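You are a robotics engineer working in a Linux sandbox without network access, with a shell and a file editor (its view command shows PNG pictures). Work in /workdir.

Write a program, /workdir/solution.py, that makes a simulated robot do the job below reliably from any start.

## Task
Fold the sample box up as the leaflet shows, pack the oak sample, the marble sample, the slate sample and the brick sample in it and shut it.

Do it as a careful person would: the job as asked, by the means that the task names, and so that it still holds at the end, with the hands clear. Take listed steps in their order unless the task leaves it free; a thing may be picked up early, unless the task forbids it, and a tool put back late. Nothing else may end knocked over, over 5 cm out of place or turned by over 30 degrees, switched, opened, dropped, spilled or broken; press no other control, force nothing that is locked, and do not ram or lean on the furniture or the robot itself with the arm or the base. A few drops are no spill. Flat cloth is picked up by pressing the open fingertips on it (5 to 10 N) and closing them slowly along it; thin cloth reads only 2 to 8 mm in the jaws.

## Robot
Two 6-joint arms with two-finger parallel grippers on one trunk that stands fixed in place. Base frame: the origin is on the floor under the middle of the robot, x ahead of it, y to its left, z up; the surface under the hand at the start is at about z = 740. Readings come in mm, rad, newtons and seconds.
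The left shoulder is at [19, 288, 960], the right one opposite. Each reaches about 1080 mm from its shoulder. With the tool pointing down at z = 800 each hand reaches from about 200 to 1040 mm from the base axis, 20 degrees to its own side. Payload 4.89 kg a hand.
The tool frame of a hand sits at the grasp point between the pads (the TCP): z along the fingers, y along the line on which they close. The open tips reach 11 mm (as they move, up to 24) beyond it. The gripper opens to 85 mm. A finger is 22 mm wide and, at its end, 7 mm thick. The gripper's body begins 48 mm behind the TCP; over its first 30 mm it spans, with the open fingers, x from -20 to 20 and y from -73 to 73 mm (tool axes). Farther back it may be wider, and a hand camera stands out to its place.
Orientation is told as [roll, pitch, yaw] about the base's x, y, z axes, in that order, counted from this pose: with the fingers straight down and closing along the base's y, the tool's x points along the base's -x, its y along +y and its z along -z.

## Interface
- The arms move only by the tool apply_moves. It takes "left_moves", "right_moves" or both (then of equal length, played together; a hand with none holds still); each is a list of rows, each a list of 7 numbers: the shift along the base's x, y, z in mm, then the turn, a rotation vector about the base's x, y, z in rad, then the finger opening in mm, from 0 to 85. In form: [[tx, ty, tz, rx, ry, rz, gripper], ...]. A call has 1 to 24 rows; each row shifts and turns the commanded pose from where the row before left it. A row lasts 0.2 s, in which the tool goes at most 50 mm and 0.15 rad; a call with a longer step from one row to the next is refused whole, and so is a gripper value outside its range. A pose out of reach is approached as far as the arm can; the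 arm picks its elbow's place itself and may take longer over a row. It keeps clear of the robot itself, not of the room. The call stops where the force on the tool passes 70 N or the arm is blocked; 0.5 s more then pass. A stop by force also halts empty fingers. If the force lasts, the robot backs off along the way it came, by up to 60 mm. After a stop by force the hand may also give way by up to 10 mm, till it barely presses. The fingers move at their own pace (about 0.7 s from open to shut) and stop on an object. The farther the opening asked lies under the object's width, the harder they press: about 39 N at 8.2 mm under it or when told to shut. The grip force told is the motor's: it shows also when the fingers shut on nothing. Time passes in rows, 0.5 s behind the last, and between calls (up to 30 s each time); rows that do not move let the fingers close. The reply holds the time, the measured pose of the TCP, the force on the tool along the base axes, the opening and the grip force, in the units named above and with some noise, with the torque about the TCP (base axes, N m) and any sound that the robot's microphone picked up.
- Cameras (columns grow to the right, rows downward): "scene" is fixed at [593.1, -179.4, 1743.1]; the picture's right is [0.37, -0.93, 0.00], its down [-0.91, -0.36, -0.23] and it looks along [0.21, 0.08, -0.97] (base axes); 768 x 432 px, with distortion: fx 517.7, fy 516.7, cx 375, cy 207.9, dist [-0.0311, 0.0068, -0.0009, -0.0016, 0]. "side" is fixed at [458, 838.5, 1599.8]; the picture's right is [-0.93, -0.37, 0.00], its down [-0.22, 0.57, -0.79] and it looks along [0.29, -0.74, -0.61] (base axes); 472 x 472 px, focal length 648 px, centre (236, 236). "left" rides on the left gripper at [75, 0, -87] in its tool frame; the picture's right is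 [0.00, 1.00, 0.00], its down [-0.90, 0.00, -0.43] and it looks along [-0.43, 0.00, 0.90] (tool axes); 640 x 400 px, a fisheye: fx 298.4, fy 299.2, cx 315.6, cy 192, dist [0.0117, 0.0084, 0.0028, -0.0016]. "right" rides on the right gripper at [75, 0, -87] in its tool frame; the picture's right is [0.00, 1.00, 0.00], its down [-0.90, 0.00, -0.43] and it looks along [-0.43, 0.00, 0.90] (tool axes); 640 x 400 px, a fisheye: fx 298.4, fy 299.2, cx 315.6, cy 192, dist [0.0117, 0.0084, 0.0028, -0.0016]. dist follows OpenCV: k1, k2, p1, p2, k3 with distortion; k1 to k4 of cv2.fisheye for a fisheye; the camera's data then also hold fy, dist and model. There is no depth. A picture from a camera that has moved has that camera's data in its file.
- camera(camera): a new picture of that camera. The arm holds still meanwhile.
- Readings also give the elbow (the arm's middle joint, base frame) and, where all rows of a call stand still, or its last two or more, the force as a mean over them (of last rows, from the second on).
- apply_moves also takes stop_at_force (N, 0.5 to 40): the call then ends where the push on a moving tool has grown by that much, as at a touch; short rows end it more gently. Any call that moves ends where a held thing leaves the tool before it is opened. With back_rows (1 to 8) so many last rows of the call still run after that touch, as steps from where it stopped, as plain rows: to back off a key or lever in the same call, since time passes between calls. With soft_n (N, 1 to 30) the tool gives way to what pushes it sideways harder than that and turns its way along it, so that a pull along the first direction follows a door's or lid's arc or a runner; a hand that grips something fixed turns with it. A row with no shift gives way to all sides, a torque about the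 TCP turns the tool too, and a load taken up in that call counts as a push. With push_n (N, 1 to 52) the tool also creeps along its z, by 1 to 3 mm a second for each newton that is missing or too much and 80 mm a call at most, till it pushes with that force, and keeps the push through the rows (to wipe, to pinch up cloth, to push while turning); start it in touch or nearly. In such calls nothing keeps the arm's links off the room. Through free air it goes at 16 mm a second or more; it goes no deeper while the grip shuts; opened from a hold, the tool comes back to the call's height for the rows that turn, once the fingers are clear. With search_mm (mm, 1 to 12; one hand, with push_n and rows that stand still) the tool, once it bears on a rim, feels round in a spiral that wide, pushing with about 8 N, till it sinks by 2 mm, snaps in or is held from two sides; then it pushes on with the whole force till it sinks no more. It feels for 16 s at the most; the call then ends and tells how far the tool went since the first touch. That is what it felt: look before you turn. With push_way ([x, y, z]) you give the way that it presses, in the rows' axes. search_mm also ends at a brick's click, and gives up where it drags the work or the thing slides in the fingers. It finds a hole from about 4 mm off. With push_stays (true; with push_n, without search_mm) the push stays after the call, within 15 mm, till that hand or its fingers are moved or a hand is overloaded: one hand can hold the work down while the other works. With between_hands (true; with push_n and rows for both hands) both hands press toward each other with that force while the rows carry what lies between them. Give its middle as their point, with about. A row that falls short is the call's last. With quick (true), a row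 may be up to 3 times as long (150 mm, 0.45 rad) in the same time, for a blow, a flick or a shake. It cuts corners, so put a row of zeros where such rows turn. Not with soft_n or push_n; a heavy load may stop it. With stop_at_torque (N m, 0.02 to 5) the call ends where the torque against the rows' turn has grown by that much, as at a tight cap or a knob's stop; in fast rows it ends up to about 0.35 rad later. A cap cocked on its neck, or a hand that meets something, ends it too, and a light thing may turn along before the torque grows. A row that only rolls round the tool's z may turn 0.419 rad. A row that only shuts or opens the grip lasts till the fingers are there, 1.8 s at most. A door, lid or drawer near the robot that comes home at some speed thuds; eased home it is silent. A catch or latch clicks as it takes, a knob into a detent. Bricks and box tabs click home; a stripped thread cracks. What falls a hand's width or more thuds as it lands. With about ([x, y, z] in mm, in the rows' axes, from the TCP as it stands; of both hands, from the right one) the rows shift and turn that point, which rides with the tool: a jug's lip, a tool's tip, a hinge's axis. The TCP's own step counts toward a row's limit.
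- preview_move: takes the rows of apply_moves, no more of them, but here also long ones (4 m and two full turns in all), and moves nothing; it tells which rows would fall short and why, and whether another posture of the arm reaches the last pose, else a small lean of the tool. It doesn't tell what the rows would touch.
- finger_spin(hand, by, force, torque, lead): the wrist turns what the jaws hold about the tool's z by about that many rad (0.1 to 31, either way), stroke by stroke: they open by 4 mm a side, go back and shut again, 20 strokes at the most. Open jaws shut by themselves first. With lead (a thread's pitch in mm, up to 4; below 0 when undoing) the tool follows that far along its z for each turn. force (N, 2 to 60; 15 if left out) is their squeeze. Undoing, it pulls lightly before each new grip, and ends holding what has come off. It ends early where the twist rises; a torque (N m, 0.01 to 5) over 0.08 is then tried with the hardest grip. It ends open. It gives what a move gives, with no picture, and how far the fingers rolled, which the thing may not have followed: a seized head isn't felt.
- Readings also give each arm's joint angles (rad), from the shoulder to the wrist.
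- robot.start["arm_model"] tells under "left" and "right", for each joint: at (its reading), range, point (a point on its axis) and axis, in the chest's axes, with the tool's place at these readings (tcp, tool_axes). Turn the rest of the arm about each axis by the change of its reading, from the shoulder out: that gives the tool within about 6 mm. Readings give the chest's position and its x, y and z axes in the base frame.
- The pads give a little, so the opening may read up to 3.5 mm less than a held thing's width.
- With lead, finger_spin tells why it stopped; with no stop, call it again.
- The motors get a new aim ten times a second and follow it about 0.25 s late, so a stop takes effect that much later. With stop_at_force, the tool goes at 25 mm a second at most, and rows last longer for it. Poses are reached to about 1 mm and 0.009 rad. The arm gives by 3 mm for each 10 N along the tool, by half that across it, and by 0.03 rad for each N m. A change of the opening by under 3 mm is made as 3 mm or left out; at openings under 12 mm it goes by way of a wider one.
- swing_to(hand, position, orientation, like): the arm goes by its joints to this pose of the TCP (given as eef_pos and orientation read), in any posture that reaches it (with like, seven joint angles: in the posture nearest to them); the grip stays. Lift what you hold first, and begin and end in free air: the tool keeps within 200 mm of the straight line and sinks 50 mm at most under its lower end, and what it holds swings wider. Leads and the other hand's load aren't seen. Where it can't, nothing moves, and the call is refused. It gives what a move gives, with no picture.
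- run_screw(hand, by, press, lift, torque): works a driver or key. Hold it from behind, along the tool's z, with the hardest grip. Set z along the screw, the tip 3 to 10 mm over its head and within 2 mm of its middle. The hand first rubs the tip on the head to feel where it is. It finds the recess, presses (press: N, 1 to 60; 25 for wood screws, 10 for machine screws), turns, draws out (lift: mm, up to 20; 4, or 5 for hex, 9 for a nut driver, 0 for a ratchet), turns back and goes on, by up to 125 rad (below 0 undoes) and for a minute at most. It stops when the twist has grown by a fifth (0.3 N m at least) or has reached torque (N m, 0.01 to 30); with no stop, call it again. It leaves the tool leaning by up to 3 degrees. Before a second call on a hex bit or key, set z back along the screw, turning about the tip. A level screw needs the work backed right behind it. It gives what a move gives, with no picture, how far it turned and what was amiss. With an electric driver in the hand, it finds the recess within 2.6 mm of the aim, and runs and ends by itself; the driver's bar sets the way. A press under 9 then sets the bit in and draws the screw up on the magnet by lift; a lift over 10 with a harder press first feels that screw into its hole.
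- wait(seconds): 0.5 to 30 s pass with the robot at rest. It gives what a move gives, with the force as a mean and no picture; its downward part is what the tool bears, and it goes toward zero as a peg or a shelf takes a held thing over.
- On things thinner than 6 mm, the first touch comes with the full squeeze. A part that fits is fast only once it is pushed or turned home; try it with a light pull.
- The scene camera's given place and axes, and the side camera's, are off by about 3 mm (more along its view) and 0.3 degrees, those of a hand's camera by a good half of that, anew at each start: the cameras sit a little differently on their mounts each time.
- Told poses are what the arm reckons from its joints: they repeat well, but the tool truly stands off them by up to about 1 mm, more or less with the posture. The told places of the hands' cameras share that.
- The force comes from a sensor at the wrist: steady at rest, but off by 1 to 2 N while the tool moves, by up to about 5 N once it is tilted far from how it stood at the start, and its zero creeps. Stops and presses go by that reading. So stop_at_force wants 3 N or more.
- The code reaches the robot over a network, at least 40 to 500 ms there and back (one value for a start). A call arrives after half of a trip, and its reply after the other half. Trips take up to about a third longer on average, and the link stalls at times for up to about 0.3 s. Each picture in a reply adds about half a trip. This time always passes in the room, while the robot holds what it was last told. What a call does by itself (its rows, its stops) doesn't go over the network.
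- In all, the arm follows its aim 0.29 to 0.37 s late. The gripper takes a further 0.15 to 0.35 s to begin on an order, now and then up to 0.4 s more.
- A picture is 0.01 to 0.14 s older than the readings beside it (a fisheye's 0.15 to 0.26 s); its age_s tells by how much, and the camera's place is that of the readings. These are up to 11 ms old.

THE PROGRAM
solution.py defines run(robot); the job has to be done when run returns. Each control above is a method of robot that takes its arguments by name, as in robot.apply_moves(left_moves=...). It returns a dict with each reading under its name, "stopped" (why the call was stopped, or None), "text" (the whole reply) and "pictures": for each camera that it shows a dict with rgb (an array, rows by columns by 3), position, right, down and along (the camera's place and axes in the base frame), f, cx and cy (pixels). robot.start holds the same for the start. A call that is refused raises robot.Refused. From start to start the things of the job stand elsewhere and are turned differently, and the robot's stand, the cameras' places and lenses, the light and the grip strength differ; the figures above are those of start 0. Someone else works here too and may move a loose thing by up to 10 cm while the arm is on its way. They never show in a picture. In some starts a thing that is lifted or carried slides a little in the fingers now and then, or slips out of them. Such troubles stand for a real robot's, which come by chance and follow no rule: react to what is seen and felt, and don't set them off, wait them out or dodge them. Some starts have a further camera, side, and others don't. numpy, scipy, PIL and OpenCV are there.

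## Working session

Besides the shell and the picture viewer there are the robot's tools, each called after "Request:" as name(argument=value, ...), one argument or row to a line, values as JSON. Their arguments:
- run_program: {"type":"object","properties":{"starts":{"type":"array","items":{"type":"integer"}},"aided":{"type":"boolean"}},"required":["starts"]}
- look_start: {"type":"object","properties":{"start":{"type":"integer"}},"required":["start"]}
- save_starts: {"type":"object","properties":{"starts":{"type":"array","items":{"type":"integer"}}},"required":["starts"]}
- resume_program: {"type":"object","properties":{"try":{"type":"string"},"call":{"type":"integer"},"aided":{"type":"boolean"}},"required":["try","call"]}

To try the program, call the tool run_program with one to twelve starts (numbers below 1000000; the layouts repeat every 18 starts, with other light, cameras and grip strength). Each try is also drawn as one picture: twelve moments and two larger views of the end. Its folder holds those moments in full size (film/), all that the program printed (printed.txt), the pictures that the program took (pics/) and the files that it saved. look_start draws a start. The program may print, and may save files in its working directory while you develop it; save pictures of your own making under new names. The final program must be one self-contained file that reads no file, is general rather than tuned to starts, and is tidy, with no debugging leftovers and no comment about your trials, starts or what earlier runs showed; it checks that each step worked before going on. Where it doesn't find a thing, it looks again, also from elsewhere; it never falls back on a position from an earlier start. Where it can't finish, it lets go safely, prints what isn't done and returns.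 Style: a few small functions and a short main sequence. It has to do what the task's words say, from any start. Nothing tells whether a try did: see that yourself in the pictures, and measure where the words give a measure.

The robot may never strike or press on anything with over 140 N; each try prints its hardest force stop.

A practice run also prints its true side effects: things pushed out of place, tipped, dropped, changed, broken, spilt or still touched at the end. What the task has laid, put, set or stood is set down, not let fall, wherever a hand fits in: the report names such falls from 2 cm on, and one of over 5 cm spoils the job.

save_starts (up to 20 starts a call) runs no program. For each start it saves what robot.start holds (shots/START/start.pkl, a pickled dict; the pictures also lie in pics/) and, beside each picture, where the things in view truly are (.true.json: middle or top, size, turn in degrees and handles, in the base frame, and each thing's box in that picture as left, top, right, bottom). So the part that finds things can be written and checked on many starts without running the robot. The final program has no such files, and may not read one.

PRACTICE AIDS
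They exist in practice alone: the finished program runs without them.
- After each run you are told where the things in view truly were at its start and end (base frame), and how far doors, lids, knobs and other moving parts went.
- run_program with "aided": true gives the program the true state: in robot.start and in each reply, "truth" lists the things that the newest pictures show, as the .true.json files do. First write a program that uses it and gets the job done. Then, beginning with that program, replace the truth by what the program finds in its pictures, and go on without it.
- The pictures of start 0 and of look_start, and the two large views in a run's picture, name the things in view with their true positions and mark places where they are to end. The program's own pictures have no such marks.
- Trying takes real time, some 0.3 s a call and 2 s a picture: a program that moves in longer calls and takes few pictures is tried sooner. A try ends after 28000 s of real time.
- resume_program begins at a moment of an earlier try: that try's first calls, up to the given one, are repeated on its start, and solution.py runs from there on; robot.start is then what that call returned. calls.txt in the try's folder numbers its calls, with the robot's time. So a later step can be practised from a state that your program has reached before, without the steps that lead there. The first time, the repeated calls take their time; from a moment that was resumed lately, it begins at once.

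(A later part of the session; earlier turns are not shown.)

```bash
cd /workdir && cat dev/s3.py && cat dev/vis.py && cat dev/grid.py
```

```text
LEAN = {'F': 1, 'K': -1}
def holder(b, h, x, y, z): return b.tip([x,y,z], Rx(LEAN[h]*25), 0, (0, -7*LEAN[h], 0))
def hold_at(b, h, x, y, n=25, z=2.7):
    b.go(**{h: [holder(b,h,x,y,70), holder(b,h,x,y,z+8)]}, sync=True)
    b.go(**{h: holder(b,h,x,y,z-1)}, step=3)
    b.hold(h, n)
def arc(r, a, t=1.35):
    """(outward, up) of a point on the outer face of a panel folded by a, from its hinge"""
    return r*cos(a) + t*sin(a), 1.35 + r*sin(a) - t*cos(a)
def far_side(b, edge=600):
    piv = edge - b.o[0]
    K = lambda x, z: holder(b, 'K', x, 50, z)
    RF = Ry(27) @ Rz(90)
    F = lambda x, z, g=56: b.tip([x, -5, z], RF, g, (0,-g/2,0))
    b.go(K=[K(-101,60), K(-101,6)], F=[F(140,80), F(140,4.5)], sync=True); b.show('ready')
    L = piv + 90
    b.go(K=K(-101, 2.7 - L*sin(8.5)), step=4); b.ang('F')
    b.go(F=F(113,4.5), step=10); b.show('under')
    b.go(K=[K(-101,6)], step=4); b.ang('F')
    b.go(K=[K(-101,45), K(5,45), K(5,14)])
    b.go(K=K(5,2), step=2); b.show('down')
    b.hold('K', 30); b.ang('F', upd=True)
    P = lambda a, g=24: F(86.5 + arc(30,a)[0], arc(30,a)[1], g)
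    b.go(F=[P(a, 56) for a in (20,30,40,50,60)] + [P(a, 40) for a in range(70,111,10)]); b.wait(2); b.show('110'); b.ang('F')
    b.go(F=[P(a, 40) for a in (90,70,50)] + [F(125,25,40), F(125,80,40)]); b.ang('F', upd=True)
def side_pose(b, sx, a, r=30, y=-40):
    R = Rx(15) @ Ry(sx*np.interp(a, [110,150], [25,12])); o, u = arc(r, a)
    return b.tip([sx*(86.5 + o), y, u], R, 0, (sx*11, -7, 0))
def side(b, sx, a0, peak=162):
    p = side_pose(b, sx, a0); out = p[0] + b.B @ [sx*26,0,-3*(a0<0)]
    b.go(F=[(np.array([*out[:2], 850]), p[1], 0), (out, p[1], 0), p], sync=True)
    b.go(F=[side_pose(b, sx, a) for a in np.linspace(a0,peak,19)[1:]]); b.wait(8); b.show('over'); b.ang('F')
    b.go(F=[side_pose(b, sx, a) for a in range(140,60,-15)]); b.up('F', 50); b.ang('F', upd=True)
def ear(b, h, sx, peak=155, t=3):
    sy = -LEAN[h]; R = Rx(LEAN[h]*10)
    def P(a, z=14):
        d = np.array([-sx*sin(a), sy*cos(a)]); n = np.array([sx*cos(a), sy*sin(a)])
        gap = 1.35 + 11*abs(n[0]) + 10*abs(n[1])
        return b.tip([*(np.array([sx*87, sy*88]) + 36*d + gap*n), z], R)
    b.go(**{h: [P(-45,70), P(-45)]}, sync=True)
    b.go(**{h: [P(a) for a in np.linspace(-45,peak,18)[1:]]}); b.wait(t)
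    b.go(**{h: [P(a) for a in np.linspace(peak,60,6)[1:]] + [P(60,70)]}); b.ang(h)
def wall_pose(b, h, a, r=27, x=-70):
    sy = -LEAN[h]; R = Rz(-sy*30) @ Ry(-55); o, u = arc(r, a)
    return b.tip([x, sy*(91.5 + o), u], R, 0, (-11*max(0,cos(a)), -sy*7, 0))
def end_wall(b, h, t=8):
    p0 = wall_pose(b, h, -40); far = (p0[0] + b.B @ [-50,0,0], p0[1], 0)
    b.go(**{h: [(far[0] + [0,0,100], far[1], 0), far, p0]}, sync=True)
    b.go(**{h: [wall_pose(b, h, a) for a in np.linspace(-30, 88, 14)]}); b.wait(t); b.show('up', h); b.ang(h)
    b.go(**{h: [wall_pose(b, h, a) for a in (70,50,30)] + [far]}); b.go(**{h: b.by(h,[0,-LEAN[h]*40,130])}); b.ang(h, upd=True)
TIP = np.array([(x, y, 0) for x in (-11, 11) for y in (-7, 7)] + [(x, y, -4) for x in (-7, 7) for y in (-13, 13)])
def touch(b, p, n, R):
    """shut fingers, turned by R, against the card face with mid-plane point p and normal n"""
    n = np.array(n, float); gap = 1.35 + np.max(TIP @ (R @ R0).T @ -n)
    return b.tip(np.array(p) + gap*n, R)
def front_touch(b, hinge, r, a, R, x=0):
    return touch(b, [x, hinge[0] - r*cos(a), hinge[1] + r*sin(a)], [0, -sin(a), -cos(a)], R)
H0, H1, H2 = (-91.5, 1.35), (-91.5, 40.55), (-84.8, 40.55)
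def crease(b):
    R = Rx(20)
    lift = [front_touch(b, H0, 70, a, R) for a in (28,40,50,60,70,80,88)]
    b.go(F=[(lift[0][0] + [0,0,80], *lift[0][1:]), lift[0]], sync=True)
    b.go(F=lift[1:]); b.show('wall', 'F'); b.ang('F')
    for A in (135, 180):
        b.go(F=[front_touch(b, H1, 31 + (a-90)/15, a, R) for a in (A-30, A-15, A)]); b.show(A, 'F'); b.ang('F')
    for A in (200, 220):
        b.go(F=[front_touch(b, H2, 30, a, Rx(20 - (a-180)/3)) for a in (A-10, A)]); b.show(A, 'F'); b.ang('F')
    b.wait(5); b.show('held', 'F')
    b.go(F=[front_touch(b, H2, 30, 190, R)] + [front_touch(b, H1, 35, a, R) for a in (160,130,100)] + [b.tip([0,-130,110], R)]); b.ang('F', upd=True)
def jaw(b, hinge, r, a, lean, g, dy=0, x=0):
    """the inner finger's pad edge on the outer face of the inner wall, which points at a"""
    y = hinge[0] - r*cos(a) - 1.35*sin(a); z = hinge[1] + r*sin(a) - 1.35*cos(a)
    return b.tip([x, y + dy, z], Rx(lean), g, (0, g/2, 0))
def roll(b, dy=-2):
    R = Rx(30); g = 42
    Q = lambda y, z: b.tip([0, y, z], R, g, (0, g/2, 0))
    b.go(F=[Q(-135,120), Q(-135,56), Q(-110,58)], sync=True)
    b.go(F=[Q(-90,62), Q(-72,62)]); b.show('wall', 'F'); b.ang('F')
    b.go(F=[jaw(b, H1, 34, a, 30, g, dy) for a in (150,165,180)]); b.show(180, 'F'); b.ang('F')
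    for group in ((15,30), (42,54), (66,78), (90,)):
        way = []
        for p in group:
            lean = np.interp(p, [0,30,60,90], [30,15,5,0]); g = round((8.05 + 27*cos(p) + 1.35*sin(p))/cos(lean))
            way += [jaw(b, H2, 27, 180 + p, lean, g, dy*cos(p))]*2
        b.go(F=way, turn=0.07); b.show(p, 'F'); b.ang('F')
    b.go(F=[b.tip([0,-88,13], Rx(0), 3)]*4); b.show('pinch', 'F'); b.ang('F')
def back_wall(b):
    R = Ry(-55)
    def P(a, r=105, x=-97):
        return b.tip([x, 91.5 + r*cos(a) + 14*sin(a), r*sin(a) - 12*max(0, cos(a))], R, 0, (-11*max(0,cos(a)),0,0))
    b.go(K=[b.tip([-150,196,80], R), b.tip([-150,196,-22], R), P(0)], sync=True); b.show('under', 'K')
    for A in (30, 60, 96):
        b.go(K=[P(a) for a in np.linspace(A-30, A, 6)[1:]]); b.show(A, 'K'); b.ang('K')
    b.wait(8)
    b.go(K=[P(a) for a in (80,65,50,40)] + [P(40, x=-150)]); b.ang('K', 'scene', upd=True)
def hold_front(b, y=-40, n=30):
    P = lambda z: b.tip([5, y, z], Rx(25) @ Rz(90), 0, (11,0,0))
    b.go(F=[P(70), P(10)], sync=True); b.go(F=P(2), step=3); b.hold('F', n)
def on_lid(A, L, x, s, n=0):
    """a point s along the lid and n off its inner face, with the back wall at A and the lid at L to it"""
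    return np.array([x, 91.5 + 39.1*cos(A) + s*cos(A+L) - n*sin(A+L), 1.35 + 39.1*sin(A) + s*sin(A+L) + n*cos(A+L)])
def lid_angles(b):
    return b.T['back wall']['now'], b.T['lid']['now']
def wing(b, sx, peak=115, t=5):
    A, L = lid_angles(b); tilt = 20
    def P(a, g, back=0):
        R = Rx(A+L-90) @ Rz(-sx*a)
        p = on_lid(A, L, sx*82.3, 136) + R @ [sx*20,0,0]
        R = R @ Ry(sx*tilt)
        return b.tip(p + R @ [0,0,back], R, g)
    b.go(K=[P(0,36,110), P(0,36,50), P(0,36)], sync=True)
    b.go(K=[P(0,0)]*5); b.show('pinch', 'K'); b.ang('K')
    b.go(K=[P(a,0) for a in np.linspace(0,peak,18)[1:]]); b.wait(t); b.show('twist', 'K'); b.ang('K')
    b.go(K=[P(a,0) for a in np.linspace(peak,68,8)[1:]]); b.go(K=[P(68,24)]*3 + [P(68,24,90)]); b.ang('K', 'scene', upd=True)
def flap(b, peak=112, t=5):
    A, L = lid_angles(b)
    def P(a, g, back=0):
        R = Rx(A+L-90+a)
        return b.tip(on_lid(A, L, 0, 172.8) + R @ [0,0,13+back], R, g)
    b.go(K=[P(0,36,90), P(0,36,40), P(0,36)], sync=True)
    b.go(K=[P(0,0)]*5); b.show('pinch', 'K')
    b.go(K=[P(a,0) for a in np.linspace(0,peak,18)[1:]]); b.wait(t); b.show('twist', 'K'); b.ang('K', 'scene')
    b.go(K=[P(a,0) for a in np.linspace(peak,66,8)[1:]]); b.go(K=[P(66,24)]*3 + [P(66,24,70)]); b.ang('K', 'scene', upd=True)
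def world(b, p, R, g):
    R = R @ R0
    return (np.array(p, float) - R @ [0,0,reach(g)], R, g)
def pack(b, xy, yaw, spot):
    side = 1 if xy[1] > 0 else -1; h = 'K' if side*b.m > 0 else 'F'
    lean = np.clip(np.degrees(np.arcsin(np.clip((xy[0] - 60 - np.sqrt(880**2 - (420 - abs(xy[1]))**2))/260, 0, 1))), 10, 38)
    R = Rz(yaw) @ Ry(-lean); z = 747.5 + 11*sin(lean); back = R @ [0,0,1]
    p = np.array([*xy, z])
    b.go(**{h: [world(b, p + [-70,0,130], R, 60), world(b, p + 60*back, R, 60)]}, sync=True); b.cam(b.name[h])
    grip = world(b, p, R, 48)
    b.go(**{h: [(*grip[:2], 60)]}, step=20); b.go(**{h: [(*grip[:2], 40)]*4}); b.show(f'grip lean {lean:.0f}', h)
    Rb = b.B @ np.diag([1,b.m,1]) @ Ry(-lean); q = b.o + b.B @ [*spot, z - 742.3]
    put = world(b, q, Rb, 48)
    b.go(**{h: [(grip[0] + [-10,0,40], grip[1], 40), (grip[0] + [-50,0,90], grip[1], 40), (put[0] + [0,0,90], put[1], 40), (put[0] + [0,0,8], put[1], 40)]}, step=25); b.wait(); b.show('above', h)
    b.go(**{h: (put[0] + [0,0,-3], put[1], 40)}, step=3, stop_at_force=4); b.show('down', h)
    b.go(**{h: [b.by(h, [0,0,0], 54)]*3 + [b.by(h, [-10,0,100], 54)]}, sync=True)
    b.go(**{h: world(b, [560, side*300, 980], Ry(-10), 54)})
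def tuck_wings(b, A0=40, end=72):
    def P(h, A, L, x, up=0):
        sx = 1 if h == 'K' else -1
        R = Rx(-25) @ Ry(15) if h == 'K' else Ry(-25)
        return b.tip(on_lid(A, L, sx*x, 125, 20) + [0,0,up], R, 0, (sx*11,0,0))
    b.go(**{h: [P(h,A0,0,115,100), P(h,A0,0,115)] for h in 'FK'}, sync=True)
    b.go(**{h: P(h,A0,0,79.5) for h in 'FK'}, step=6); b.show('in'); b.ang()
    for way in ([(a, (a-A0)/6) for a in np.linspace(A0,89,9)[1:]], [(89, l) for l in np.linspace(8,38,6)[1:]], [(89, l) for l in np.linspace(38,end,7)[1:]]):
        b.go(**{h: [P(h,A,L,79.5) for A, L in way] for h in 'FK'}); b.show('lid'); b.ang()
    b.go(**{h: [P(h,89,end,95), P(h,89,end,115), P(h,89,end,125,100)] for h in 'FK'}, step=10); b.wait(3); b.ang('scene', 'F', 'K', upd=True)
def tuck_flap(b):
    RK = Rx(3) @ Rz(-90); RF = Rx(15) @ Rz(90)
    K = lambda y, z: b.tip([0,y,z], RK, 0, (-11,0,0))
    F = lambda y, z: b.tip([0,y,z], RF, 0, (-11,0,0))
    b.go(K=[K(115,130), K(115,24), K(93.5,24)], F=[F(-60,190), F(-45,150)], sync=True); b.show('ready')
    b.go(F=[F(-45,125), F(-55,86)], step=6); b.show('lowered'); b.ang()
    b.go(F=[F(-60,105), F(-105,105), F(-105,79)], step=15); b.ang()
    b.go(F=[F(-85,77), F(-73.5,71)], step=4); b.show('in'); b.ang()
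    b.go(F=[F(-75,58)], step=3); b.show('down'); b.ang()
    b.go(F=[F(-76,47)], step=3); b.show('down'); b.ang()
    b.go(F=[F(-95,50), F(-100,90)], step=8); b.ang()
    b.go(F=[F(-45,90), F(-45,75)]); b.go(F=F(-45,48), step=3); b.show('top'); b.ang()
    b.go(F=[b.cmd['F']]*3, push_n=12, push_way=[0,0,-1]); b.show('pressed'); b.ang()
    b.go(F=b.by('F',[0,-30,120]), K=b.by('K',[0,40,120])); b.wait(20); b.ang('scene','F','K')
import numpy as np, cv2, json
def load(f):
    c=json.load(open(f[:-4]+'.json')); c={k:(np.array(v) if isinstance(v,list) else v) for k,v in c.items()}
    c['rgb']=cv2.imread(f)[:,:,::-1].copy(); return c
def project(c,P):
    d=np.asarray(P,float)-c['position']
    x,y,z=d@c['right'],d@c['down'],d@c['along']
    if c.get('model')=='fisheye':
        r=np.hypot(x,y)+1e-9; t=np.arctan2(r,z); k=c['dist']
        s=t*(1+k[0]*t**2+k[1]*t**4+k[2]*t**6+k[3]*t**8)/r
        u,v=x*s,y*s
    else:
        u,v=x/z,y/z
        if 'dist' in c:
            k1,k2,p1,p2,k3=c['dist']; r2=u*u+v*v; s=1+k1*r2+k2*r2**2+k3*r2**3
            u,v=u*s+2*p1*u*v+p2*(r2+2*u*u), v*s+p1*(r2+2*v*v)+2*p2*u*v
    return np.stack([c['cx']+c['f']*u,c['cy']+c.get('fy',c['f'])*v],-1)
def rect(c,o,ex,ey,xr,yr,res):
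    X,Y=np.meshgrid(np.arange(*xr,res),np.arange(*yr,res))
    P=np.array(o)+X[...,None]*np.array(ex)+Y[...,None]*np.array(ey)
    uv=project(c,P).astype(np.float32)
    return cv2.remap(c['rgb'],uv[...,0],uv[...,1],cv2.INTER_CUBIC)
def gridlines(im,xr,yr,res,step=10):
    im=im.copy(); o=im.copy()
    for x in np.arange(np.ceil(xr[0]/step)*step,xr[1],step):
        u=int(round((x-xr[0])/res)); cv2.line(o,(u,0),(u,im.shape[0]),(0,0,255) if x%50==0 else (0,255,255),1)
        if x%50==0: cv2.putText(im,str(int(x)),(u+2,12),0,0.45,(255,0,0),1)
    for y in np.arange(np.ceil(yr[0]/step)*step,yr[1],step):
        u=int(round((y-yr[0])/res)); cv2.line(o,(0,u),(im.shape[1],u),(0,0,255) if y%50==0 else (0,255,255),1)
        if y%50==0: cv2.putText(im,str(int(y)),(2,u-2),0,0.45,(255,0,0),1)
    return cv2.addWeighted(im,0.8,o,0.2,0)
def save(f,im): cv2.imwrite(f,im[:,:,::-1])
import sys, cv2, numpy as np
# usage: grid.py out cols scale files...
out, cols, sc = sys.argv[1], int(sys.argv[2]), float(sys.argv[3])
ims=[cv2.imread(f) for f in sys.argv[4:]]
ims=[cv2.resize(i,None,fx=sc,fy=sc,interpolation=cv2.INTER_CUBIC if sc>1 else cv2.INTER_AREA) for i in ims]
H=max(i.shape[0] for i in ims); W=max(i.shape[1] for i in ims)
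rows=(len(ims)+cols-1)//cols
o=np.zeros((H*rows,W*cols,3),np.uint8)
for k,(i,f) in enumerate(zip(ims,sys.argv[4:])):
    y,x=H*(k//cols),W*(k%cols); o[y:y+i.shape[0],x:x+i.shape[1]]=i
    cv2.putText(o,f.split('/')[-1][:-4],(x+4,y+14),0,0.45,(0,255,255),1)
cv2.imwrite(out,o)
```

```bash
cd /workdir && for i in 2 3 4 5 6 7 8 9; do echo "--- e$i"; cat dev/e$i.py | head -50; done; nproc; free -g; python3 -c "import cv2, scipy, numpy; print(cv2.__version__, scipy.__version__, numpy.__version__)"
```

```text
--- e2
def run(robot):
    b = Bot(robot)
    print(robot.start['truth'][0])
    # gripper portraits
    b.go(left=([700,0,950], Rz(90)@R0, 0), right=([700,-300,1000], R0, 85)); b.show()
    Rc = Rx(90)@Rz(90)@R0
    print(Rc)
    b.go(right=([700,-200,900], Rx(65)@Rz(-90)@R0, 85)); b.show(); b.cam('right')
    b.go(right=([700,-120,930], Rx(65)@Rz(-90)@R0, 85)); b.show(); b.cam('right')
    b.go(left=(None,None,85)); b.cam('right')
    b.go(left=(None,R0,0)); b.show(); b.cam('right')
    b.go(right=([700,-300,1000], R0, 0)); b.show()
    # touch
    b.go(left=tip([731,-86,755], R0), right=tip([731,-420,755], R0)); b.show()
    b.go(left=tip([731,-86,735], R0), stop_at_force=3, step=2); b.show()
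    b.take(robot.wait(seconds=0.5)); b.show()
    b.go(right=tip([731,-420,735], R0), stop_at_force=3, step=2); b.show()
    b.take(robot.wait(seconds=0.5)); b.show()
    for i in range(6):
        b.take(robot.apply_moves(right_moves=[[0,0,-0.5 if i<3 else 1,0,0,0,0]]+[[0]*7]*3)); b.show()
--- e3
def run(robot):
    b = Bot(robot); b.frame(731,-86,1.3)
    RL, RR = Rx(-30), Rx(20)
    b.go(left=[b.tip([20,35,60], RL), b.tip([20,35,12], RL, off=(0,7,0))], right=[b.tip([145,-20,100], RR), b.tip([145,-20,12], RR, off=(0,-7,0))]); b.show()
    b.go(left=b.by('left',[0,0,-20]), stop_at_force=3, step=2); b.show()
    b.hold('left',25); b.show()
    b.go(right=b.by('right',[0,0,-20]), stop_at_force=3, step=2); b.show()
    b.go(right=b.by('right',[-15,0,0]), stop_at_force=5, step=1); b.show()
    p0, R, _ = b.cmd['right']
    L = 39
    def pt(a, d=0):
        if a <= 90: return (p0 + b.B @ np.array([L*cos(a) - L - d, 0, min(L*sin(a), 26)]), R, 0)
        return (p0 + b.B @ np.array([-L + 1.35 + 25*cos(a)/sin(a), 0, 26]), R, 0)
    b.go(right=pt(0,1.2)); b.show('press')
    b.go(right=[pt(a,1.2) for a in range(3,22,3)]); b.show('21'); b.ang('right')
    b.go(right=[pt(a,1.2) for a in range(24,46,3)]); b.show('45'); b.ang('right')
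    for A in (60, 90, 105, 120, 135):
        b.go(right=[pt(a) for a in range(45,A+1,5)]); b.show(str(A), ['right']); b.ang('right')
        b.go(right=(p0 + b.B @ np.array([5,0,10]), R, 0), step=8); b.ang('right')
    b.wait(30); b.ang('right')
--- e4
def run(robot):
    b = Bot(robot); b.frame(731,-86,1.3)
    way = list(b.B @ [-1,0,0])
    p0, R = b.pose('right'); L=39
    b.last = robot.apply_moves(right_moves=[[0]*7]*3+[[0,0,1.5,0,0,0,0]]*10, push_n=12, push_way=way); b.show('lift')
    b.ang('right')
    b.cmd['right'] = (*b.pose('right'), 0)
    def pt(a, d=0):
        if a <= 90: return (p0 + b.B @ np.array([L*cos(a) - L - d, 0, min(L*sin(a)-6, 26)]), R, 0)
        return (p0 + b.B @ np.array([-L + 1.35 + 25*cos(a)/sin(a), 0, 26]), R, 0)
    if b.T['right side']['now'] < 10: return
    for A in (60, 90, 105, 120, 135):
        b.go(right=[pt(a) for a in range(45,A+1,5)]); b.show(str(A), ['right']); b.ang('right')
        b.go(right=(p0 + b.B @ np.array([5,0,10]), R, 0), step=8); b.ang('right')
    b.wait(30); b.ang('right')
--- e5
def run(robot):
    b = Bot(robot); b.frame(731,-86,1.3)
    RL = Rx(-30)
    b.go(left=[b.tip([0,55,60], RL), b.tip([0,55,10], RL, off=(0,7,0))])
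    b.go(left=b.by('left',[0,0,-20]), stop_at_force=3, step=2)
    b.last = robot.apply_moves(left_moves=[[0]*7]*3+[[-5,0,0,0,0,0,0]]*4, push_n=8, push_way=[0,0,-1], push_stays=True); b.show('drag')
    b.last = robot.apply_moves(left_moves=[[-5,0,0,0,0,0,0]]*4, push_n=8, push_way=[0,0,-1], push_stays=True); b.show('drag')
    b.cmd['left'] = (*b.pose('left'), 0)
    b.ang()
    c = b.T['sample box']; b.frame(*c['centre'][:2], c['yaw'])
    if c['centre'][0] > 705: return
    b.hold('left', 25)
    R = Rx(20) @ Ry(-40)
    lead = (-11,-7,0)
    b.go(right=[b.tip([-150,-30,100], R, off=lead), b.tip([-140,-30,-10], R, off=lead), b.tip([-116,-30,-6], R, off=lead)]); b.wait(); b.show('under'); F0 = b.F('right')
    def pt(a, r=30): return b.tip([-86.5-r*cos(a)-1.35*sin(a), -30, 1.35+r*sin(a)-1.35*cos(a)], R, off=lead)
    prev = -5
    for A in (5,10,15,20,30,45,60,90,105,120,135):
        b.go(right=[pt(a) for a in np.linspace(prev,A,5)[1:]]+[pt(A)]*2); f = b.F('right')-F0; p = b.at('right', lead)
        print(A, p, f, 'M', round(f[2]*(p[0]+86.5) - f[0]*(p[2]-1.35)), end=''); b.ang('right'); prev = A
        if A in (30,60,90,105,120,135):
            prev = max(A-70,-5); b.go(right=[pt(a) for a in np.linspace(A,prev,8)[1:]]); print('   back', end=''); b.ang('right')
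    b.wait(30); b.ang('right')
--- e6
def run(robot):
    b = Bot(robot); b.frame(699,-87,1.7)
    R = Rx(20) @ Ry(-30)
    lead = (-11,-7,0)
    def pt(a, r=30): return b.tip([-86.5-r*cos(a)-1.35*sin(a), -30, 1.35+r*sin(a)-1.35*cos(a)], R, off=lead)
    b.go(right=pt(40,38)); b.wait(); F0 = b.F('right'); print(F0, end=''); b.ang('right')
    prev = 40
    for A, T in ((135,0.5),(135,15),(150,0.5),(165,0.5),(178,0.5),(178,0.5),(178,15)):
        way = [pt(a) for a in np.linspace(prev,min(A,135),8)[1:]]
        if A > 135:
            R = Rx(20); lead = (0,-7,0)
            way += [b.tip([-86.5-26*cos(a)-1.35*sin(a)-11*(180-a)/45, -30, 1.35+26*sin(a)-1.35*cos(a)+(180-a)/45*0], R, off=lead) for a in np.linspace(140,A,5)]
            R = Rx(20) @ Ry(-30); lead = (-11,-7,0)
        b.go(right=way); b.wait(T); f = b.F('right')-F0
        print(A, T, f, end=''); b.ang('right')
        b.go(right=way[::-1][1:]+[pt(40,38)]); print('   back', end=''); b.ang('right')
    b.wait(30); b.ang('right')
--- e7
def run(robot):
    b = Bot(robot); b.frame(731,-86,1.3)
    way = list(b.B @ [-1,0,0])
    R, g, off, F = np.eye(3), 0, (11,0,0), 14
    b.go(right=[b.by('right',[0,0,15]), b.tip([132,-45,30], R, g, off), b.tip([132,-45,7], R, g, off)])
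    b.go(right=b.by('right',[0,0,-12]), stop_at_force=3, step=2)
    b.go(right=b.by('right',[-12,0,0]), stop_at_force=4, step=1)
    for i in range(14):
        b.last = robot.apply_moves(right_moves=[[0,0,1.2 if i else 0,0,0,0,g]]+[[0]*7]*(0 if i else 3), push_n=F, push_way=way, push_stays=True)
        b.cam('right'); a = [t['now'] for t in b.rep['truth'] if t['name'].endswith('right side')][0]
        p = b.at('right', off); f = b.F('right')
        print(p, f, a, 'slip', round(p[2] - 39*sin(a), 2), 'ratio', round((-f[2]*cos(a)+f[0]*sin(a))/(f[0]*cos(a)+f[2]*sin(a)+1e-6), 2))
        if f[0] < 3: break
--- e8
def run(robot):
    b = Bot(robot); b.ang(upd=True)
    drag(b, (638,-80,1.5)); b.ang(upd=True)
    far_side(b); near_side(b)
    ear(b, 'F', -1); ear(b, 'F', 1)
    front_wall(b)
--- e9
def run(robot):
    b = Bot(robot); b.ang(upd=True)
    tuck_flap(b)
2
               total        used        free      shared  buff/cache   available
Mem:               3           0           3           0           0           3
Swap:              0           0           0
4.12.0 1.16.1 2.3.5
```

```bash
cd /workdir && for r in 013 017 018 019 020 021 022 023 024 025 026 027; do echo "=== $r"; ls runs/${r}_start0 | tr '\n' ' '; ls runs/${r}_start0/pics | wc -l; done; cat runs/017_start0/printed.txt | cut -c1-220
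```

```text
=== 013
calls.txt film film.png pics printed.txt solution.py 42
=== 017
calls.txt film film.png pics printed.txt solution.py 28
=== 018
calls.txt film film.png pics printed.txt solution.py 14
=== 019
calls.txt film film.png pics printed.txt solution.py 16
=== 020
calls.txt film film.png pics printed.txt solution.py 12
=== 021
calls.txt film film.png pics printed.txt solution.py 14
=== 022
calls.txt film film.png pics printed.txt solution.py 16
=== 023
calls.txt film film.png pics printed.txt solution.py 32
=== 024
calls.txt film film.png pics printed.txt solution.py 24
=== 025
calls.txt film film.png pics printed.txt solution.py 16
=== 026
calls.txt film film.png pics printed.txt solution.py 20
=== 027
calls.txt film film.png pics printed.txt solution.py 24
    [653.0, -82.0, 742.0] -1.0 0 
ready 14.5  |F [114.7  -5.3  18. ] F[-2.6 -0.5 -0.2] g56.4 |K [-100.    43.7    8.8] F[ 0.4 -0.1 -0.7] g0.0
    [652.0, -82.0, 748.0] -1.0 7 
under 17.9  |F [88.3 -4.9 17.3] F[-1.2 -1.1 -1. ] g56.4 |K [-100.5   44.1    0.1] F[ 1.1  0.1 -0.3] g0.0
    [652.0, -82.0, 748.0] -1.0 7 
down 23.7  |F [88.1 -5.2 16.3] F[-0.7 -1.2 -3.6] g56.4 |K [ 5.8 43.4  8.7] F[-1.5 -0.4  7. ] g0.0
    [650.0, -82.0, 741.0] -1.0 0 Rside 22
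110 31.5  |F [61.8 -5.  41.9] F[2.9 0.2 0.6] g40.5 |K [ 9.4 43.6  3. ] F[-2.5 -0.5 28.9] g0.0
    [650.0, -82.0, 741.0] -2.0 0 Rside 102
    [650.0, -82.0, 741.0] -2.0 0 Rside 56
over 52.2  |F [ 71.7 -32.5  17.3] F[ 2.9  0.1 10.1] g0.0 |K [ 9.  43.6  3. ] F[-1.8 -0.6 28.7] g0.0
    [650.0, -82.0, 741.0] -2.0 0 Rbear -28, Rfear -28, Rside 146
    [650.0, -82.0, 741.0] -2.0 0 Rbear -12, Rfear -12, Rside 86
over 72.4  |F [-66.8 -31.5  15.8] F[-7.4  0.5  9.4] g0.0 |K [11.7 44.3  3. ] F[ 3.7  0.1 29.1] g0.0
    [653.0, -81.0, 741.0] -1.0 0 Lbear -40, Lfear -40, Lside 149, Rbear -12, Rside 86
    [653.0, -81.0, 741.0] -1.0 0 Lbear -19, Lfear -19, Lside 88, Rbear -12, Rfear -12, Rside 86
    [653.0, -82.0, 741.0] -1.0 0 Lbear -19, Lfear 87, Lside 85, Rbear -12, Rside 86
    [653.0, -82.0, 741.0] -1.0 0 Lbear -19, Lfear 87, Lside 85, Rbear -12, Rfear 86, Rside 83
up 113.0  |F [ -66.4 -101.6   28.4] F[-2.7 -6.4 -2.7] g0.0
    [653.0, -81.0, 741.0] -1.0 0 fwall 91, Lbear -19, Lfear 99, Lside 85, Rbear -12, Rfear 96, Rside 83
    [653.0, -81.0, 741.0] -1.0 0 fwall 50, Lbear -19, Lfear 87, Lside 85, Rbear -12, Rfear 86, Rside 83
```

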